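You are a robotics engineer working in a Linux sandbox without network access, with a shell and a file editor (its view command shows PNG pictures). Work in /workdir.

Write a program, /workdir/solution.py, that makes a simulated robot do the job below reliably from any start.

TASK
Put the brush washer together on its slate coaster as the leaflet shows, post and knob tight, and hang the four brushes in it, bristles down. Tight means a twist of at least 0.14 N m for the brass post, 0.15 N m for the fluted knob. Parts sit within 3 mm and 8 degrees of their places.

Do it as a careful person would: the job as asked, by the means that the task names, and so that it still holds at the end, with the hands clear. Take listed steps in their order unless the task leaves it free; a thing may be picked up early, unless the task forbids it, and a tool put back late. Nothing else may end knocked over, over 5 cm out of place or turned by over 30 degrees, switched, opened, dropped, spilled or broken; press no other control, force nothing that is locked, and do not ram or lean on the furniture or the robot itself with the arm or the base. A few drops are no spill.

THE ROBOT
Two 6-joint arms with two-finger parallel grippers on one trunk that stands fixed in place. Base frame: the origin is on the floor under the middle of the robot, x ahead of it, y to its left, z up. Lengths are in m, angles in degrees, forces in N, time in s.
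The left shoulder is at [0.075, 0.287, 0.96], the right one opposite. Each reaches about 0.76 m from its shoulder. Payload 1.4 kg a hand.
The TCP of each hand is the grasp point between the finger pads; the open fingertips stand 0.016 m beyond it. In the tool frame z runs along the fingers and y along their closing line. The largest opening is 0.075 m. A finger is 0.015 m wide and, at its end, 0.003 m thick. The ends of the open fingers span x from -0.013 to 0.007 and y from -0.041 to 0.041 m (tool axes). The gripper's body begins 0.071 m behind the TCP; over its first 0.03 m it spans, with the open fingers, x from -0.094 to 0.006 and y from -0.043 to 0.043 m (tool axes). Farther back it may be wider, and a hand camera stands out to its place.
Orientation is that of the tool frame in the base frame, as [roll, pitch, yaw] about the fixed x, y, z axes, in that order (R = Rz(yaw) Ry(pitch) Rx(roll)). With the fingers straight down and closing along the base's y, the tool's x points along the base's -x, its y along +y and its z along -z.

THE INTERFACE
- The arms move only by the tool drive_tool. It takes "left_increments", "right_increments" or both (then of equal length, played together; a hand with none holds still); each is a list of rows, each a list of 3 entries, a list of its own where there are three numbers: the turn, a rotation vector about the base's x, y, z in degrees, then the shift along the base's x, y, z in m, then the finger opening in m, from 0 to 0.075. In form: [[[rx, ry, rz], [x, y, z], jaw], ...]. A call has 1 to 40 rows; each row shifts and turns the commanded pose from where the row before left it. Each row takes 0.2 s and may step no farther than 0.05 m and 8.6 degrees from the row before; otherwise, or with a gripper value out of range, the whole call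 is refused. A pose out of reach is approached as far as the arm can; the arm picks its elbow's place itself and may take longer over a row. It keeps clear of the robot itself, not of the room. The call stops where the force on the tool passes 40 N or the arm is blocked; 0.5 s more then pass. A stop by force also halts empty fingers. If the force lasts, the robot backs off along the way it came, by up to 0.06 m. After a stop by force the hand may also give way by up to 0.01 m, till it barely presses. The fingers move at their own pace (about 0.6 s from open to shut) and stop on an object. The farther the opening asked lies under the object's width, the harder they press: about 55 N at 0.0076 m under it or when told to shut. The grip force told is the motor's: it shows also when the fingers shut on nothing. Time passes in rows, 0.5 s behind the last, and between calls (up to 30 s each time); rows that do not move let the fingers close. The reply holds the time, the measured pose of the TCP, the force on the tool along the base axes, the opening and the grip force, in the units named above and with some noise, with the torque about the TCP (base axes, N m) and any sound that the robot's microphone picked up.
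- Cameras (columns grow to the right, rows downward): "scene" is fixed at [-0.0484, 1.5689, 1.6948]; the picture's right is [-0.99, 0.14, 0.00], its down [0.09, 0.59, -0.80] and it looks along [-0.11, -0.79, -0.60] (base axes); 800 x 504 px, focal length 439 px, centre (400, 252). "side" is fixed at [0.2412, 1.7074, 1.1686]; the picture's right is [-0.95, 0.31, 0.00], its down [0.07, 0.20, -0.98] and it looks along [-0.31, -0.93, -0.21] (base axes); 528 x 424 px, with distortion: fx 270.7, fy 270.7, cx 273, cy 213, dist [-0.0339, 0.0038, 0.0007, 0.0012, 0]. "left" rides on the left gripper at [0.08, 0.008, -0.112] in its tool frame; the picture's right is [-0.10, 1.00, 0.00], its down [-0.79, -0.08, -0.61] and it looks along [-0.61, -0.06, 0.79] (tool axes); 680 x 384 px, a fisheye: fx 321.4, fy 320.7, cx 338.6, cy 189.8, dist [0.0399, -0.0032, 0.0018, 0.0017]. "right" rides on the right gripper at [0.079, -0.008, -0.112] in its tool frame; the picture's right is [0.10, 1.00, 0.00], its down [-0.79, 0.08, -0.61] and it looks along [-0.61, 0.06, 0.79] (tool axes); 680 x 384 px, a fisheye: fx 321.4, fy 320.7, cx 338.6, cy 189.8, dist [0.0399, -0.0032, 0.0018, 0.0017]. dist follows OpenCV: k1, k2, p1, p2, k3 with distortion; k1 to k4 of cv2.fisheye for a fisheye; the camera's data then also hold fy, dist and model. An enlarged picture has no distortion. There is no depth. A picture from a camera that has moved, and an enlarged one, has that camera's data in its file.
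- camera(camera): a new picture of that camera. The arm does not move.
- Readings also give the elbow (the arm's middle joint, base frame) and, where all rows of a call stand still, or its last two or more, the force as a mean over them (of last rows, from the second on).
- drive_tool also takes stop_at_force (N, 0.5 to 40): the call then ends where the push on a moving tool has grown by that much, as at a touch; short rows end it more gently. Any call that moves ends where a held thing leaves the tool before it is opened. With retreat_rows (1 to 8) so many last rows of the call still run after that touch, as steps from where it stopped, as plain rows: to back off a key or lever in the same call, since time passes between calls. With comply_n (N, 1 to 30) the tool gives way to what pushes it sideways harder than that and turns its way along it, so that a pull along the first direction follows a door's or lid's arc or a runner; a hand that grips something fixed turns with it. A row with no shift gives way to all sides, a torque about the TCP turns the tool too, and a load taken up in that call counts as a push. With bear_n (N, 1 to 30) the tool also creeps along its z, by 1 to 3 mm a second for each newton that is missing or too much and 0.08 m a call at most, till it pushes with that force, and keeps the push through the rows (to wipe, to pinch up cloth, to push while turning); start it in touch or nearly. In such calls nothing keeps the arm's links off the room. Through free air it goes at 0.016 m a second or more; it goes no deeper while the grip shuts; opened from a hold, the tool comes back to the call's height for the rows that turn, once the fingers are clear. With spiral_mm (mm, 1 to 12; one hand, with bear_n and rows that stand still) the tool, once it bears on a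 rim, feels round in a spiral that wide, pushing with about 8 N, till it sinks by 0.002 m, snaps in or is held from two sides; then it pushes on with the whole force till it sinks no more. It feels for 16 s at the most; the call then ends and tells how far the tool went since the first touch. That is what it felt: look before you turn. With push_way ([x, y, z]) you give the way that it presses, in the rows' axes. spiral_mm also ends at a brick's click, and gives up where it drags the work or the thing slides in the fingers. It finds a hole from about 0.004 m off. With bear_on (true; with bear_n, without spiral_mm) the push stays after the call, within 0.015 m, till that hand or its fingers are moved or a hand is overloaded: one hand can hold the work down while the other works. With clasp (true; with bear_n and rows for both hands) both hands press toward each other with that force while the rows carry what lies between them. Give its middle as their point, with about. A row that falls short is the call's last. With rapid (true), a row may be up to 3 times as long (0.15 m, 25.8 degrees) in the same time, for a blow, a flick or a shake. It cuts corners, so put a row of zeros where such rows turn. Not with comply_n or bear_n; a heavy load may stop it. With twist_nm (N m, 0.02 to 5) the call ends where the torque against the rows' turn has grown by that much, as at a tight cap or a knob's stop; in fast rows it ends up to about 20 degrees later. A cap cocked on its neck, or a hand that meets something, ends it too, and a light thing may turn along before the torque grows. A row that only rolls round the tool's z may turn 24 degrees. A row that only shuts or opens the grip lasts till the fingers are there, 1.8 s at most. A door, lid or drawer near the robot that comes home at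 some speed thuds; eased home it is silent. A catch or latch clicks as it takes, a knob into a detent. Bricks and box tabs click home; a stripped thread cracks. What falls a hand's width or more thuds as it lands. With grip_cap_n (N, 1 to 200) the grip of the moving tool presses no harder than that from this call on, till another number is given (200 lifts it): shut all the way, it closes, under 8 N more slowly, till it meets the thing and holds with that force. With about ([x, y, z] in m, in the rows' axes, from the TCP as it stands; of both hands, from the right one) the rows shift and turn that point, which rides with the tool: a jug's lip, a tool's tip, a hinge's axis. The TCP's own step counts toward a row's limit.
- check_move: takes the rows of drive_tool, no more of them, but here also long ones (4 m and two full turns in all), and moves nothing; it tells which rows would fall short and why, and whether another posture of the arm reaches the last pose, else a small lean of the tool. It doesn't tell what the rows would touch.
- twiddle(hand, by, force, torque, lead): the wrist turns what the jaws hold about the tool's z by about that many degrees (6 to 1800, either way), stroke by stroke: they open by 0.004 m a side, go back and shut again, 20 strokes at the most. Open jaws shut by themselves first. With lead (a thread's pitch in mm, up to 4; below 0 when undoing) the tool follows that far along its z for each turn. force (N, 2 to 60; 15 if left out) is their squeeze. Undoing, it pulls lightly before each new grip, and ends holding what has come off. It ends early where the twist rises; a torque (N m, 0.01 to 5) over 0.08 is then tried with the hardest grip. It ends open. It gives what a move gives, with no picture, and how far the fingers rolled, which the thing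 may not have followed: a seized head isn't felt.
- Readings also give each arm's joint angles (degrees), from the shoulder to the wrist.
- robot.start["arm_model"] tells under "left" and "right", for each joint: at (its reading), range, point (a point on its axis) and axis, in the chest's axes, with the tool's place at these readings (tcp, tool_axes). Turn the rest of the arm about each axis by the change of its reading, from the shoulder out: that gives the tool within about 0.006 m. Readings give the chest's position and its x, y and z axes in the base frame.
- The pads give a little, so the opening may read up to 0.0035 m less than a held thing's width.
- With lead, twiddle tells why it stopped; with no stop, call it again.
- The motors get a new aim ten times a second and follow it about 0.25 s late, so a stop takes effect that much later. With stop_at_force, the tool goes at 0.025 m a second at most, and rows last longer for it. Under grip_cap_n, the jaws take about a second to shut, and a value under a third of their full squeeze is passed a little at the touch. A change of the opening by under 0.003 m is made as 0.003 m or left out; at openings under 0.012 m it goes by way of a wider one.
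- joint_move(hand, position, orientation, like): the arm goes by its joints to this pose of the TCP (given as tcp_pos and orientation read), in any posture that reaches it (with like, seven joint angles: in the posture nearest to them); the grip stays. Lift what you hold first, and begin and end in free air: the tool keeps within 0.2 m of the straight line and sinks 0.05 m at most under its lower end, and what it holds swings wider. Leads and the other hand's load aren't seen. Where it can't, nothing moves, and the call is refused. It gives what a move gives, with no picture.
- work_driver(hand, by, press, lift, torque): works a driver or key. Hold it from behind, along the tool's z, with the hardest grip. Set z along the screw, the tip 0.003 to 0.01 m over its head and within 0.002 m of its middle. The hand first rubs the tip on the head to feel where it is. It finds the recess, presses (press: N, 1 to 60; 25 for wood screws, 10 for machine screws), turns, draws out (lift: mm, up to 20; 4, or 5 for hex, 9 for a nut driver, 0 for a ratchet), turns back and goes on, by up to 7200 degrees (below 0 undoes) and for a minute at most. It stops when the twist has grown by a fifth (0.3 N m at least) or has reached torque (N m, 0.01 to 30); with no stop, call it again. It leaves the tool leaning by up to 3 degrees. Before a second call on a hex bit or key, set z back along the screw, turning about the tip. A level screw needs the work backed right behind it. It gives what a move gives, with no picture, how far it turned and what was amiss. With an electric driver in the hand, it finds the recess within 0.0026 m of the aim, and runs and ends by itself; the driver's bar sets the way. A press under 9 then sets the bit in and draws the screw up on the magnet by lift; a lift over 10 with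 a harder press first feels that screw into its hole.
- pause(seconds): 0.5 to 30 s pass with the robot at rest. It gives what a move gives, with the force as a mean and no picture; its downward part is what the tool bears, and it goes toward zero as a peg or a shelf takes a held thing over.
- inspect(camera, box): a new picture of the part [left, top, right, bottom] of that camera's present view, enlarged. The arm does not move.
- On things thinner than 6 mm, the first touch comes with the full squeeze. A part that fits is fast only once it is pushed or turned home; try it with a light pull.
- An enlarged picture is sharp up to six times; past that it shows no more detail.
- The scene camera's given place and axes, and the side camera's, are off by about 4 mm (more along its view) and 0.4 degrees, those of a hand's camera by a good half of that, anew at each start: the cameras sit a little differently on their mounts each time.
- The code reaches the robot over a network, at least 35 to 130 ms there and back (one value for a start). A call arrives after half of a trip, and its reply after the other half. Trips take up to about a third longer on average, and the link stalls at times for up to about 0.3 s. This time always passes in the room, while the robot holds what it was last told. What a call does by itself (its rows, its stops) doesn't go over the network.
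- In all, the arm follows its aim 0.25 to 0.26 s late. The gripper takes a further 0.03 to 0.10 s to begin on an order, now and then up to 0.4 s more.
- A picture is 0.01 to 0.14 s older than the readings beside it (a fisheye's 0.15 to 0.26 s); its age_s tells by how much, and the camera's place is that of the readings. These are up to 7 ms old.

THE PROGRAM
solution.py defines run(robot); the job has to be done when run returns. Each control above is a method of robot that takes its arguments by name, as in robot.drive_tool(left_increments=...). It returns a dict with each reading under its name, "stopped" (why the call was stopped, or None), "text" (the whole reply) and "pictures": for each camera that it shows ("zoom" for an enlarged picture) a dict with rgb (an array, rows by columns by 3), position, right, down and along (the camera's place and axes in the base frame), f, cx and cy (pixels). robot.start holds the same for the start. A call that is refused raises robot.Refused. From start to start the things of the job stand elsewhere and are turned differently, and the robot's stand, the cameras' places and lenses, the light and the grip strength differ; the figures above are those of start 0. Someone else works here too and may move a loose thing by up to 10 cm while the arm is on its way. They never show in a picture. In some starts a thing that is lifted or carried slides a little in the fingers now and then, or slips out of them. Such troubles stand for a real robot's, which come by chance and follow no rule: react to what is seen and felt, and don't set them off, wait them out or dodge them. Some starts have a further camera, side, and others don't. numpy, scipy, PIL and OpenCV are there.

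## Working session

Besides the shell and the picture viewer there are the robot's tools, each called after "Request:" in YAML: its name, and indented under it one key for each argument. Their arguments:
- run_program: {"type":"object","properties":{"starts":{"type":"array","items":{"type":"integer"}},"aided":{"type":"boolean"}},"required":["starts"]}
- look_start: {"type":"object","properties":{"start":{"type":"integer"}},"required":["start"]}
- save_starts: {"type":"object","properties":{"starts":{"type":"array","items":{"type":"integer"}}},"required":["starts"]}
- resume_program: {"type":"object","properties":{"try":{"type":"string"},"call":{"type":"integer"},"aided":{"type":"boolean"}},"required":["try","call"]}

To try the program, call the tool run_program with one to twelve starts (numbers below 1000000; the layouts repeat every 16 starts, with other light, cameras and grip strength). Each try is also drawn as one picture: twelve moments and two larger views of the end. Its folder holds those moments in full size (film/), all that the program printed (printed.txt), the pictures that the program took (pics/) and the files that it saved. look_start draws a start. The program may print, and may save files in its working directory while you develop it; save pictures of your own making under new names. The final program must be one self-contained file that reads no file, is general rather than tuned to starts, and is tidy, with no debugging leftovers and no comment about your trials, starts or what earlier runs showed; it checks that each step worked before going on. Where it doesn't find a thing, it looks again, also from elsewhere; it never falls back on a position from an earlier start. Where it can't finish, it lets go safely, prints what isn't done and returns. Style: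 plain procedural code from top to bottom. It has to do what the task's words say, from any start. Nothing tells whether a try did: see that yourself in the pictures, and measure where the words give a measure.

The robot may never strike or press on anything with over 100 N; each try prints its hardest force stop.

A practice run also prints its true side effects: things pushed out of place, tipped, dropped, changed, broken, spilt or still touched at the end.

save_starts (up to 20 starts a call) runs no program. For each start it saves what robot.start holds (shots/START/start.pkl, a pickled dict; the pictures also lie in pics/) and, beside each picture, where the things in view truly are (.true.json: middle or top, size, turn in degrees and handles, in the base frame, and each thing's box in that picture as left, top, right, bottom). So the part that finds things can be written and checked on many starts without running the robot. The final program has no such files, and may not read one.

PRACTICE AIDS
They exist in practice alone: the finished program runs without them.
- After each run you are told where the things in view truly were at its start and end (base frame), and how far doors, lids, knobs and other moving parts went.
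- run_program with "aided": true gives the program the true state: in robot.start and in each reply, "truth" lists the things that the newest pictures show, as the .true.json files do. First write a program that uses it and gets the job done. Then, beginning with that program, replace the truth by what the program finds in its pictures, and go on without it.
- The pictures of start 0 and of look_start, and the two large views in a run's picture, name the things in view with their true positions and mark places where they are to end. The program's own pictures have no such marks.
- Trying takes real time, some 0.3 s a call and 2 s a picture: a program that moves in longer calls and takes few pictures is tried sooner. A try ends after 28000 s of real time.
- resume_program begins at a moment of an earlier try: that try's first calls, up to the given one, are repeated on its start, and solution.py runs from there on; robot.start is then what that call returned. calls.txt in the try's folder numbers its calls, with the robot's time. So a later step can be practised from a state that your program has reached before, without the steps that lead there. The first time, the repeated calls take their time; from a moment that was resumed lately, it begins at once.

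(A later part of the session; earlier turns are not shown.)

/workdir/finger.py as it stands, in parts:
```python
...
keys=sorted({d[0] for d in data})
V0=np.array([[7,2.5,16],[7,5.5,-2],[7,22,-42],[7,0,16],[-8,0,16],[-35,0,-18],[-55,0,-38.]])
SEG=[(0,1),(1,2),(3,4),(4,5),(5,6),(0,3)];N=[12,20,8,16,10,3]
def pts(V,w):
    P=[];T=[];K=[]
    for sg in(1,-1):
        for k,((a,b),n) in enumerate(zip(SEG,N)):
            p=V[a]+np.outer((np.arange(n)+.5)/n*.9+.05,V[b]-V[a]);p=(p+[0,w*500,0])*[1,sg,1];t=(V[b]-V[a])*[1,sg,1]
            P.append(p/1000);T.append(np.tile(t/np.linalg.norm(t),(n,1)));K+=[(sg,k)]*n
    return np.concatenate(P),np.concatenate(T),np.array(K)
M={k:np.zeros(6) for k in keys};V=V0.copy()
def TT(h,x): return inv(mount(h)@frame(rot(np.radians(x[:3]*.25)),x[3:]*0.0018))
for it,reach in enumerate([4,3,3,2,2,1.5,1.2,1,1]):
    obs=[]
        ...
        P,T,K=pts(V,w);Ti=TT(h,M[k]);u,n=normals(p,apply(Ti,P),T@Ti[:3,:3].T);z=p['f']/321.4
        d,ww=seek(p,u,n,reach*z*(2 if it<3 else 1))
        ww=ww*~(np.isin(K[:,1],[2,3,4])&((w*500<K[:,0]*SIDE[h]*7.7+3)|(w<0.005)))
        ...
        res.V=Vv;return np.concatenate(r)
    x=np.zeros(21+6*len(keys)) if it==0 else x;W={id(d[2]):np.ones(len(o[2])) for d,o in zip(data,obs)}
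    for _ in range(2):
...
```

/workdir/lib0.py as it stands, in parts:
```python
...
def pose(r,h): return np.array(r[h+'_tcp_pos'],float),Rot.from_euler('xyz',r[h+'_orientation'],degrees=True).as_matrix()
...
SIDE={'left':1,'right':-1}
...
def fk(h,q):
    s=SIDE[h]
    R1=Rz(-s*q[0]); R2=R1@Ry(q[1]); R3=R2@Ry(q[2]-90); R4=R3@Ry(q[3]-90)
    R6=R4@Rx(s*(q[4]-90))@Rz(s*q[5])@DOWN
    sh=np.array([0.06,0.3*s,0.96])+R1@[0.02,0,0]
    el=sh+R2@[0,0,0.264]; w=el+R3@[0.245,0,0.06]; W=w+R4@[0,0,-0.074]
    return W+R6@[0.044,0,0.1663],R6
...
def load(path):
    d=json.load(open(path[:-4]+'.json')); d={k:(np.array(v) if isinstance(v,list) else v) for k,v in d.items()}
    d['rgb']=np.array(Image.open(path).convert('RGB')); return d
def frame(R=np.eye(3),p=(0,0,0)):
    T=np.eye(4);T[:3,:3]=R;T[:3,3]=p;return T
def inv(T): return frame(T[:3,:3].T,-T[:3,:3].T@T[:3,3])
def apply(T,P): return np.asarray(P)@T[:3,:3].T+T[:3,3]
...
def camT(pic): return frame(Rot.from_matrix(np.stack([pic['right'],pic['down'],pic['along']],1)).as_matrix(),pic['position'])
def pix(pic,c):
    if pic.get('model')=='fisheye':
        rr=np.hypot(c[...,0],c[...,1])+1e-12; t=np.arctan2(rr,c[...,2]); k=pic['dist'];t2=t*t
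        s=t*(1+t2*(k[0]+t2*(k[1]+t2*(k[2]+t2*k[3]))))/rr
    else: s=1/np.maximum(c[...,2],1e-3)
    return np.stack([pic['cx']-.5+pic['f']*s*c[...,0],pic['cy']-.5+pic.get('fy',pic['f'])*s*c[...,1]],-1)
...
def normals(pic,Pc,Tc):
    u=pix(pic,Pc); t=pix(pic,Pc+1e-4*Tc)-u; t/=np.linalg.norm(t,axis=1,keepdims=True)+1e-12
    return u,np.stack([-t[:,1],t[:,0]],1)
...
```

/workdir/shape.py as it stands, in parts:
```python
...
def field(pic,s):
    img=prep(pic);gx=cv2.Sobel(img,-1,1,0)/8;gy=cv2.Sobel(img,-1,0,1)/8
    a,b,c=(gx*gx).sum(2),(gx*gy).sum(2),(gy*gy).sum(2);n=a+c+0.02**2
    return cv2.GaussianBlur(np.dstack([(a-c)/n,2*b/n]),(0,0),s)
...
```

View /workdir/m.png

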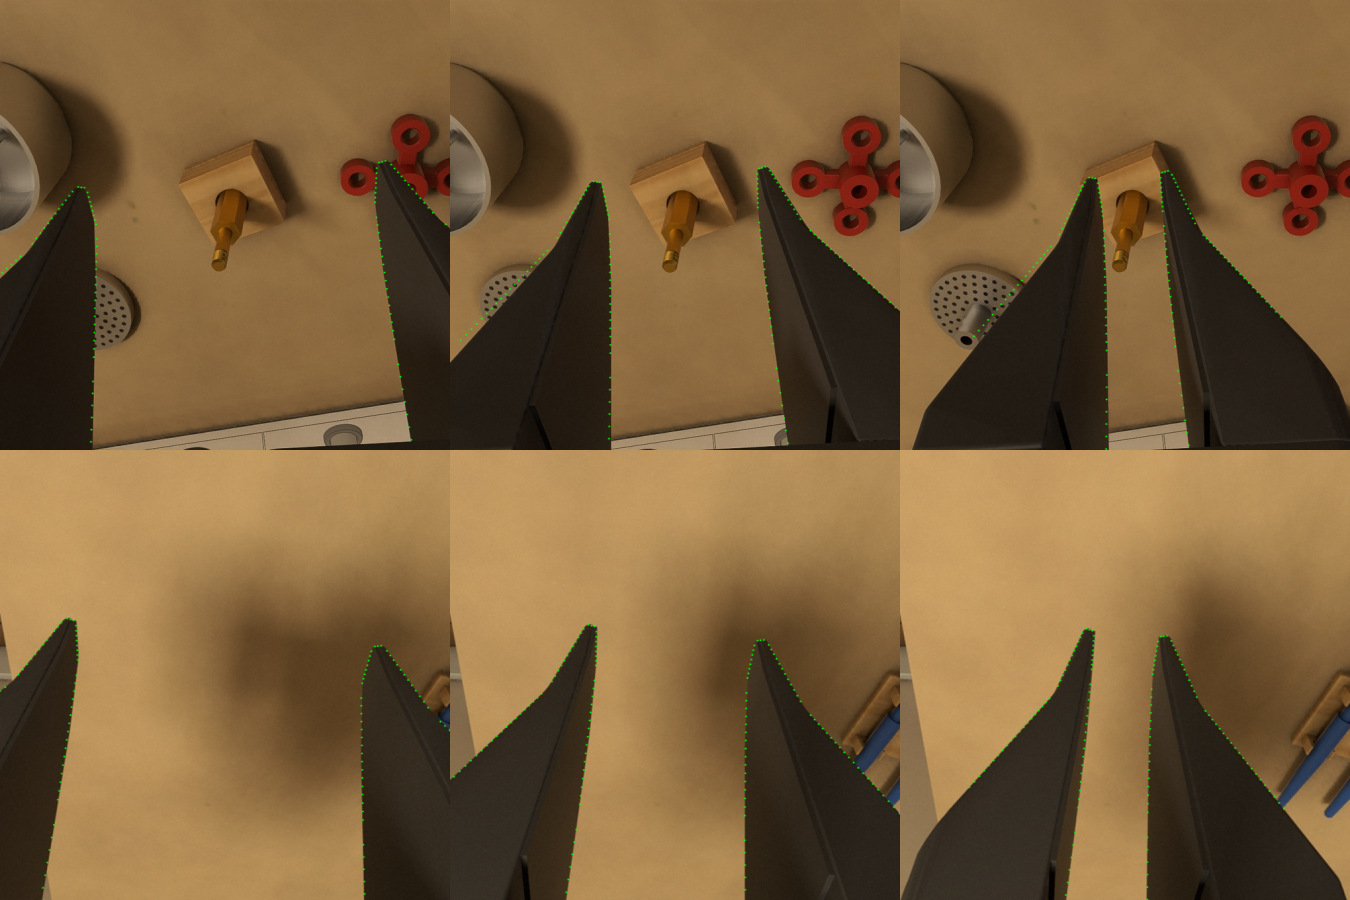

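```bash
cd /workdir; python3 - <<'E'
s=open('finger.py').read()
s=s.replace("V0=np.array([[7,2.5,16],[7,5.5,-2],[7,22,-42],[7,0,16],[-8,0,16],[-35,0,-18],[-55,0,-38.]])","V0=np.array([[6,2.7,16],[6,7.4,-11.4],[6,20,-42],[6,0,16],[-7.5,0,16],[-31,0.5,-14.5],[-55,2,-38.]])")
s=s.replace("for it,reach in enumerate([4,3,3,2,2,1.5,1.2,1,1]):","""from shape import field
x=np.zeros(21+6*len(keys))
for i,k in enumerate(keys):
    G=np.array([(a,b,c) for a in np.arange(-3,3.1,.25) for b in np.arange(-3,3.1,.25) for c in np.arange(-4,4.1,.5)]);sc=-.3*(G**2/[1,1,3]).sum(1)
    for kk,h,p,w in data:
        if kk!=k or w<0.03: continue
        P,T,K=pts(V,w);Ti=TT(h,np.zeros(6));Pc=apply(Ti,P);u,n=normals(p,Pc,T@Ti[:3,:3].T);q=pix(p,Pc[None]-G[:,None]*.0018).astype(np.float32)
        v=cv2.remap(field(p,p['f']/400),q[...,0],q[...,1],cv2.INTER_LINEAR);sc=sc+(v[...,0]*(n[:,0]**2-n[:,1]**2)+v[...,1]*2*n[:,0]*n[:,1]).sum(1)
    M[k][3:]=G[sc.argmax()];x[21+6*i:27+6*i]=M[k]
for it,reach in enumerate([2,2,1.5,1.2,1,1]):""")
s=s.replace("*(2 if it<3 else 1)","").replace("x=np.zeros(21+6*len(keys)) if it==0 else x;","")
open('finger.py','w').write(s)
E
time python3 finger.py
```

```text
[[  5.3   2.7  15.8]
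 [  5.7   7.5 -12. ]
 [  5.7  20.  -42. ]
 [  4.7   0.2  15.9]
 [ -6.7   0.1  15.1]
 [-25.1   0.4  -7.7]
 [-53.6   2.7 -38. ]]
[ 0.0016  0.1671  0.0227 -0.0243 -0.0572 -0.0388] [0.4477 0.407  0.5818 0.7326 0.7744 1.6184]
[ 0.7045 -0.8129 -0.2404 -0.8501  0.0465  0.8674] [ 0.3827  0.4198 -0.594  -0.585  -1.345   2.0728]
real	0m48.583s
user	0m49.281s
sys	0m0.758s
```

View /workdir/m.png

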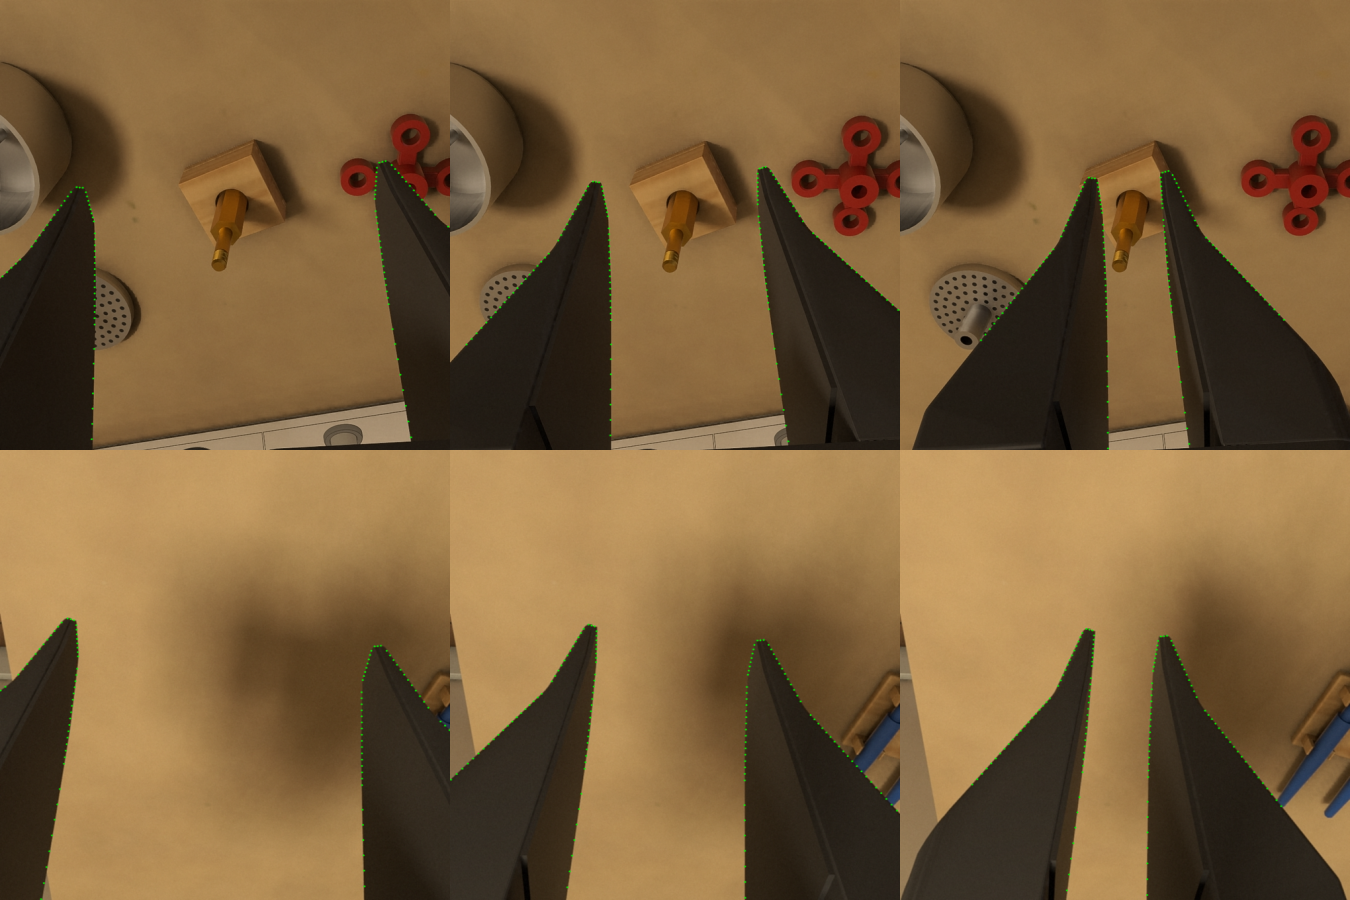

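```bash
cd /workdir; cat > t.py <<'E'
from lib0 import *
for run in ['005_start0','005_start9','006_start10']:
  D=pickle.load(open(f'runs/{run}/log.pkl','rb'))
  if 'reply' in D['log'][0]: print(D['log'][0]['reply'])
  for h in SIDE:
    A=[];B=[];C=[]
    for e in D['log']:
        if e['h']!=h or e['tag']=='side': continue
        p,R=pose(e['r'],h);Z=inv(frame(R,p))@camT(e['pic']);A.append(np.append(Z[:3,3]*1000,Rot.from_matrix(Z[:3,:3]).as_rotvec(degrees=True)))
        q=np.array(e['r'][h+'_joint angles'])[[0,1,3,4,5,6]];pp,RR=fk(h,q);B.append((pp-p)*1000)
        Z=inv(frame(RR,pp))@camT(e['pic']);C.append(Z[:3,3]*1000)
    print(run,h,np.mean(A,0),np.std(A,0));print('    fk-tcp',np.mean(B,0),np.std(B,0),'fk cam',np.mean(C,0),np.std(C,0))
E
python3 t.py
```

```text
{'stopped': None, 'text': 'taken', 'taken': '', 'truth': [{'name': 'slate coaster', 'centre': [0.388, -0.022, 0.751], 'size': [0.137, 0.137, 0.023], 'yaw': 1.0, 'tilt': 0, 'foot_top_z': [0.74, 0.763]}, {'name': 'steel rinsing pot', 'centre': [0.593, -0.163, 0.768], 'size': [0.093, 0.093, 0.056], 'yaw': -94.0, 'tilt': 0, 'foot_top_z': [0.74, 0.796]}, {'name': 'sieve plate', 'centre': [0.557, -0.002, 0.76], 'size': [0.082, 0.082, 0.04], 'yaw': 24.0, 'tilt': 0, 'foot_top_z': [0.74, 0.78]}, {'name': 'brush holder', 'centre': [0.438, 0.276, 0.751], 'size': [0.078, 0.078, 0.022], 'yaw': 58.0, 'tilt': 0, 'foot_top_z': [0.74, 0.762]}, {'name': 'wash brush', 'centre': [0.487, -0.272, 0.76], 'size': [0.013, 0.013, 0.17], 'yaw': -97.0, 'tilt': 90, 'foot_top_z': [0.753, 0.767]}, {'name': 'wash brush', 'centre': [0.482, -0.316, 0.76], 'size': [0.013, 0.013, 0.17], 'yaw': -97.0, 'tilt': 90, 'foot_top_z': [0.753, 0.767]}, {'name': 'wash brush', 'centre': [0.476, -0.36, 0.76], 'size': [0.013, 0.013, 0.17], 'yaw': -97.0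, 'tilt': 90, 'foot_top_z': [0.753, 0.767]}, {'name': 'wash brush', 'centre': [0.47, -0.403, 0.76], 'size': [0.013, 0.013, 0.17], 'yaw': -97.0, 'tilt': 90, 'foot_top_z': [0.753, 0.767]}, {'name': 'brass post', 'centre': [0.599, 0.276, 0.788], 'size': [0.019, 0.019, 0.085], 'yaw': -87.0, 'tilt': 0, 'foot_top_z': [0.746, 0.831]}, {'name': 'fluted knob', 'centre': [0.489, -0.187, 0.749], 'size': [0.027, 0.027, 0.019], 'yaw': -84.0, 'tilt': 0, 'foot_top_z': [0.74, 0.759]}, {'name': 'post block', 'centre': [0.599, 0.276, 0.752], 'size': [0.05, 0.05, 0.024], 'yaw': -87.0, 'tilt': 0, 'foot_top_z': [0.74, 0.764]}, {'name': 'brush rest', 'centre': [0.479, -0.338, 0.751], 'size': [0.068, 0.16, 0.022], 'yaw': -7.0, 'tilt': 0, 'foot_top_z': [0.74, 0.762]}, {'name': 'leaflet', 'centre': [0.799, 0.223, 0.873], 'size': [0.42, 0.193, 0.265], 'yaw': -101.0, 'tilt': 0, 'foot_top_z': [0.74, 1.005]}]}
005_start0 left [  79.6214    8.5588 -112.0504  -28.3873  -31.3926   91.819 ] [0.4753 0.354  0.3098 0.0424 0.0414 0.0401]
    fk-tcp [-0.1223  0.0205 -0.0909] [0.2865 0.2338 0.2723] fk cam [  79.5311    8.5791 -112.1218] [0.4698 0.2948 0.3425]
005_start0 right [  79.506    -7.9447 -112.2786  -30.5379  -27.7275   81.1547] [0.1728 0.1495 0.1328 0.0439 0.0338 0.0276]
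    fk-tcp [ 0.0253 -0.0508  0.0458] [0.2095 0.2188 0.2384] fk cam [  79.4834   -7.9146 -112.2174] [0.1803 0.1892 0.228 ]
{'stopped': None, 'text': 'taken', 'taken': '', 'truth': [{'name': 'slate coaster', 'centre': [0.446, 0.059, 0.751], 'size': [0.137, 0.137, 0.023], 'yaw': 129.0, 'tilt': 0, 'foot_top_z': [0.74, 0.763]}, {'name': 'steel rinsing pot', 'centre': [0.361, 0.238, 0.768], 'size': [0.093, 0.093, 0.056], 'yaw': 49.0, 'tilt': 0, 'foot_top_z': [0.74, 0.796]}, {'name': 'sieve plate', 'centre': [0.612, 0.12, 0.76], 'size': [0.082, 0.082, 0.04], 'yaw': 94.0, 'tilt': 0, 'foot_top_z': [0.74, 0.78]}, {'name': 'brush holder', 'centre': [0.455, 0.469, 0.751], 'size': [0.078, 0.078, 0.022], 'yaw': -110.0, 'tilt': 0, 'foot_top_z': [0.74, 0.762]}, {'name': 'wash brush', 'centre': [0.418, -0.212, 0.76], 'size': [0.013, 0.013, 0.17], 'yaw': -65.0, 'tilt': 90, 'foot_top_z': [0.753, 0.767]}, {'name': 'wash brush', 'centre': [0.436, -0.252, 0.76], 'size': [0.013, 0.013, 0.17], 'yaw': -65.0, 'tilt': 90, 'foot_top_z': [0.753, 0.767]}, {'name': 'wash brush', 'centre': [0.455, -0.292, 0.76], 'size': [0.013, 0.013, 0.17], 'yaw': -65.0, 'tilt': 90, 'foot_top_z': [0.753, 0.767]}, {'name': 'wash brush', 'centre': [0.473, -0.332, 0.76], 'size': [0.013, 0.013, 0.17], 'yaw': -65.0, 'tilt': 90, 'foot_top_z': [0.753, 0.767]}, {'name': 'brass post', 'centre': [0.484, 0.354, 0.788], 'size': [0.019, 0.019, 0.085], 'yaw': -105.0, 'tilt': 0, 'foot_top_z': [0.746, 0.831]}, {'name': 'fluted knob', 'centre': [0.638, -0.052, 0.749], 'size': [0.027, 0.027, 0.019], 'yaw': -134.0, 'tilt': 0, 'foot_top_z': [0.74, 0.759]}, {'name': 'post block', 'centre': [0.484, 0.354, 0.752], 'size': [0.05, 0.05, 0.024], 'yaw': -105.0, 'tilt': 0, 'foot_top_z': [0.74, 0.764]}, {'name': 'leaflet', 'centre': [0.824, 0.251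, 0.873], 'size': [0.42, 0.193, 0.265], 'yaw': -97.0, 'tilt': 0, 'foot_top_z': [0.74, 1.005]}, {'name': 'brush rest', 'centre': [0.446, -0.272, 0.751], 'size': [0.068, 0.16, 0.022], 'yaw': 25.0, 'tilt': 0, 'foot_top_z': [0.74, 0.762]}]}
005_start9 left [  80.2679    7.5594 -112.3067  -28.4876  -31.3572   91.7294] [0.2718 0.7188 0.2611 0.0359 0.06   0.0291]
    fk-tcp [ 0.0062 -0.0153  0.059 ] [0.2326 0.2069 0.2437] fk cam [  80.2856    7.5969 -112.2751] [0.308  0.6965 0.3281]
005_start9 right [  79.2525   -8.0593 -112.2413  -30.5873  -27.7029   81.0538] [0.2155 0.3283 0.2412 0.0377 0.0444 0.0324]
    fk-tcp [-0.0055  0.0185  0.0402] [0.1732 0.2659 0.2727] fk cam [  79.256    -8.0615 -112.2217] [0.2238 0.3312 0.3211]
006_start10 left [  79.8824    7.1122 -111.984   -28.445   -31.4157   91.766 ] [0.2995 0.2692 0.2421 0.0356 0.0407 0.0258]
    fk-tcp [-0.0421 -0.0074 -0.1042] [0.1603 0.2193 0.2582] fk cam [  79.8386    7.0976 -112.0933] [0.2783 0.2578 0.2991]
006_start10 right [  79.564    -7.7144 -112.3918  -30.553   -27.7114   81.1014] [0.3745 0.1086 0.2098 0.0259 0.037  0.0353]
    fk-tcp [-0.2436 -0.0972  0.1214] [0.3075 0.2098 0.2176] fk cam [  79.3549   -7.6043 -112.2421] [0.3773 0.1699 0.2721]
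```

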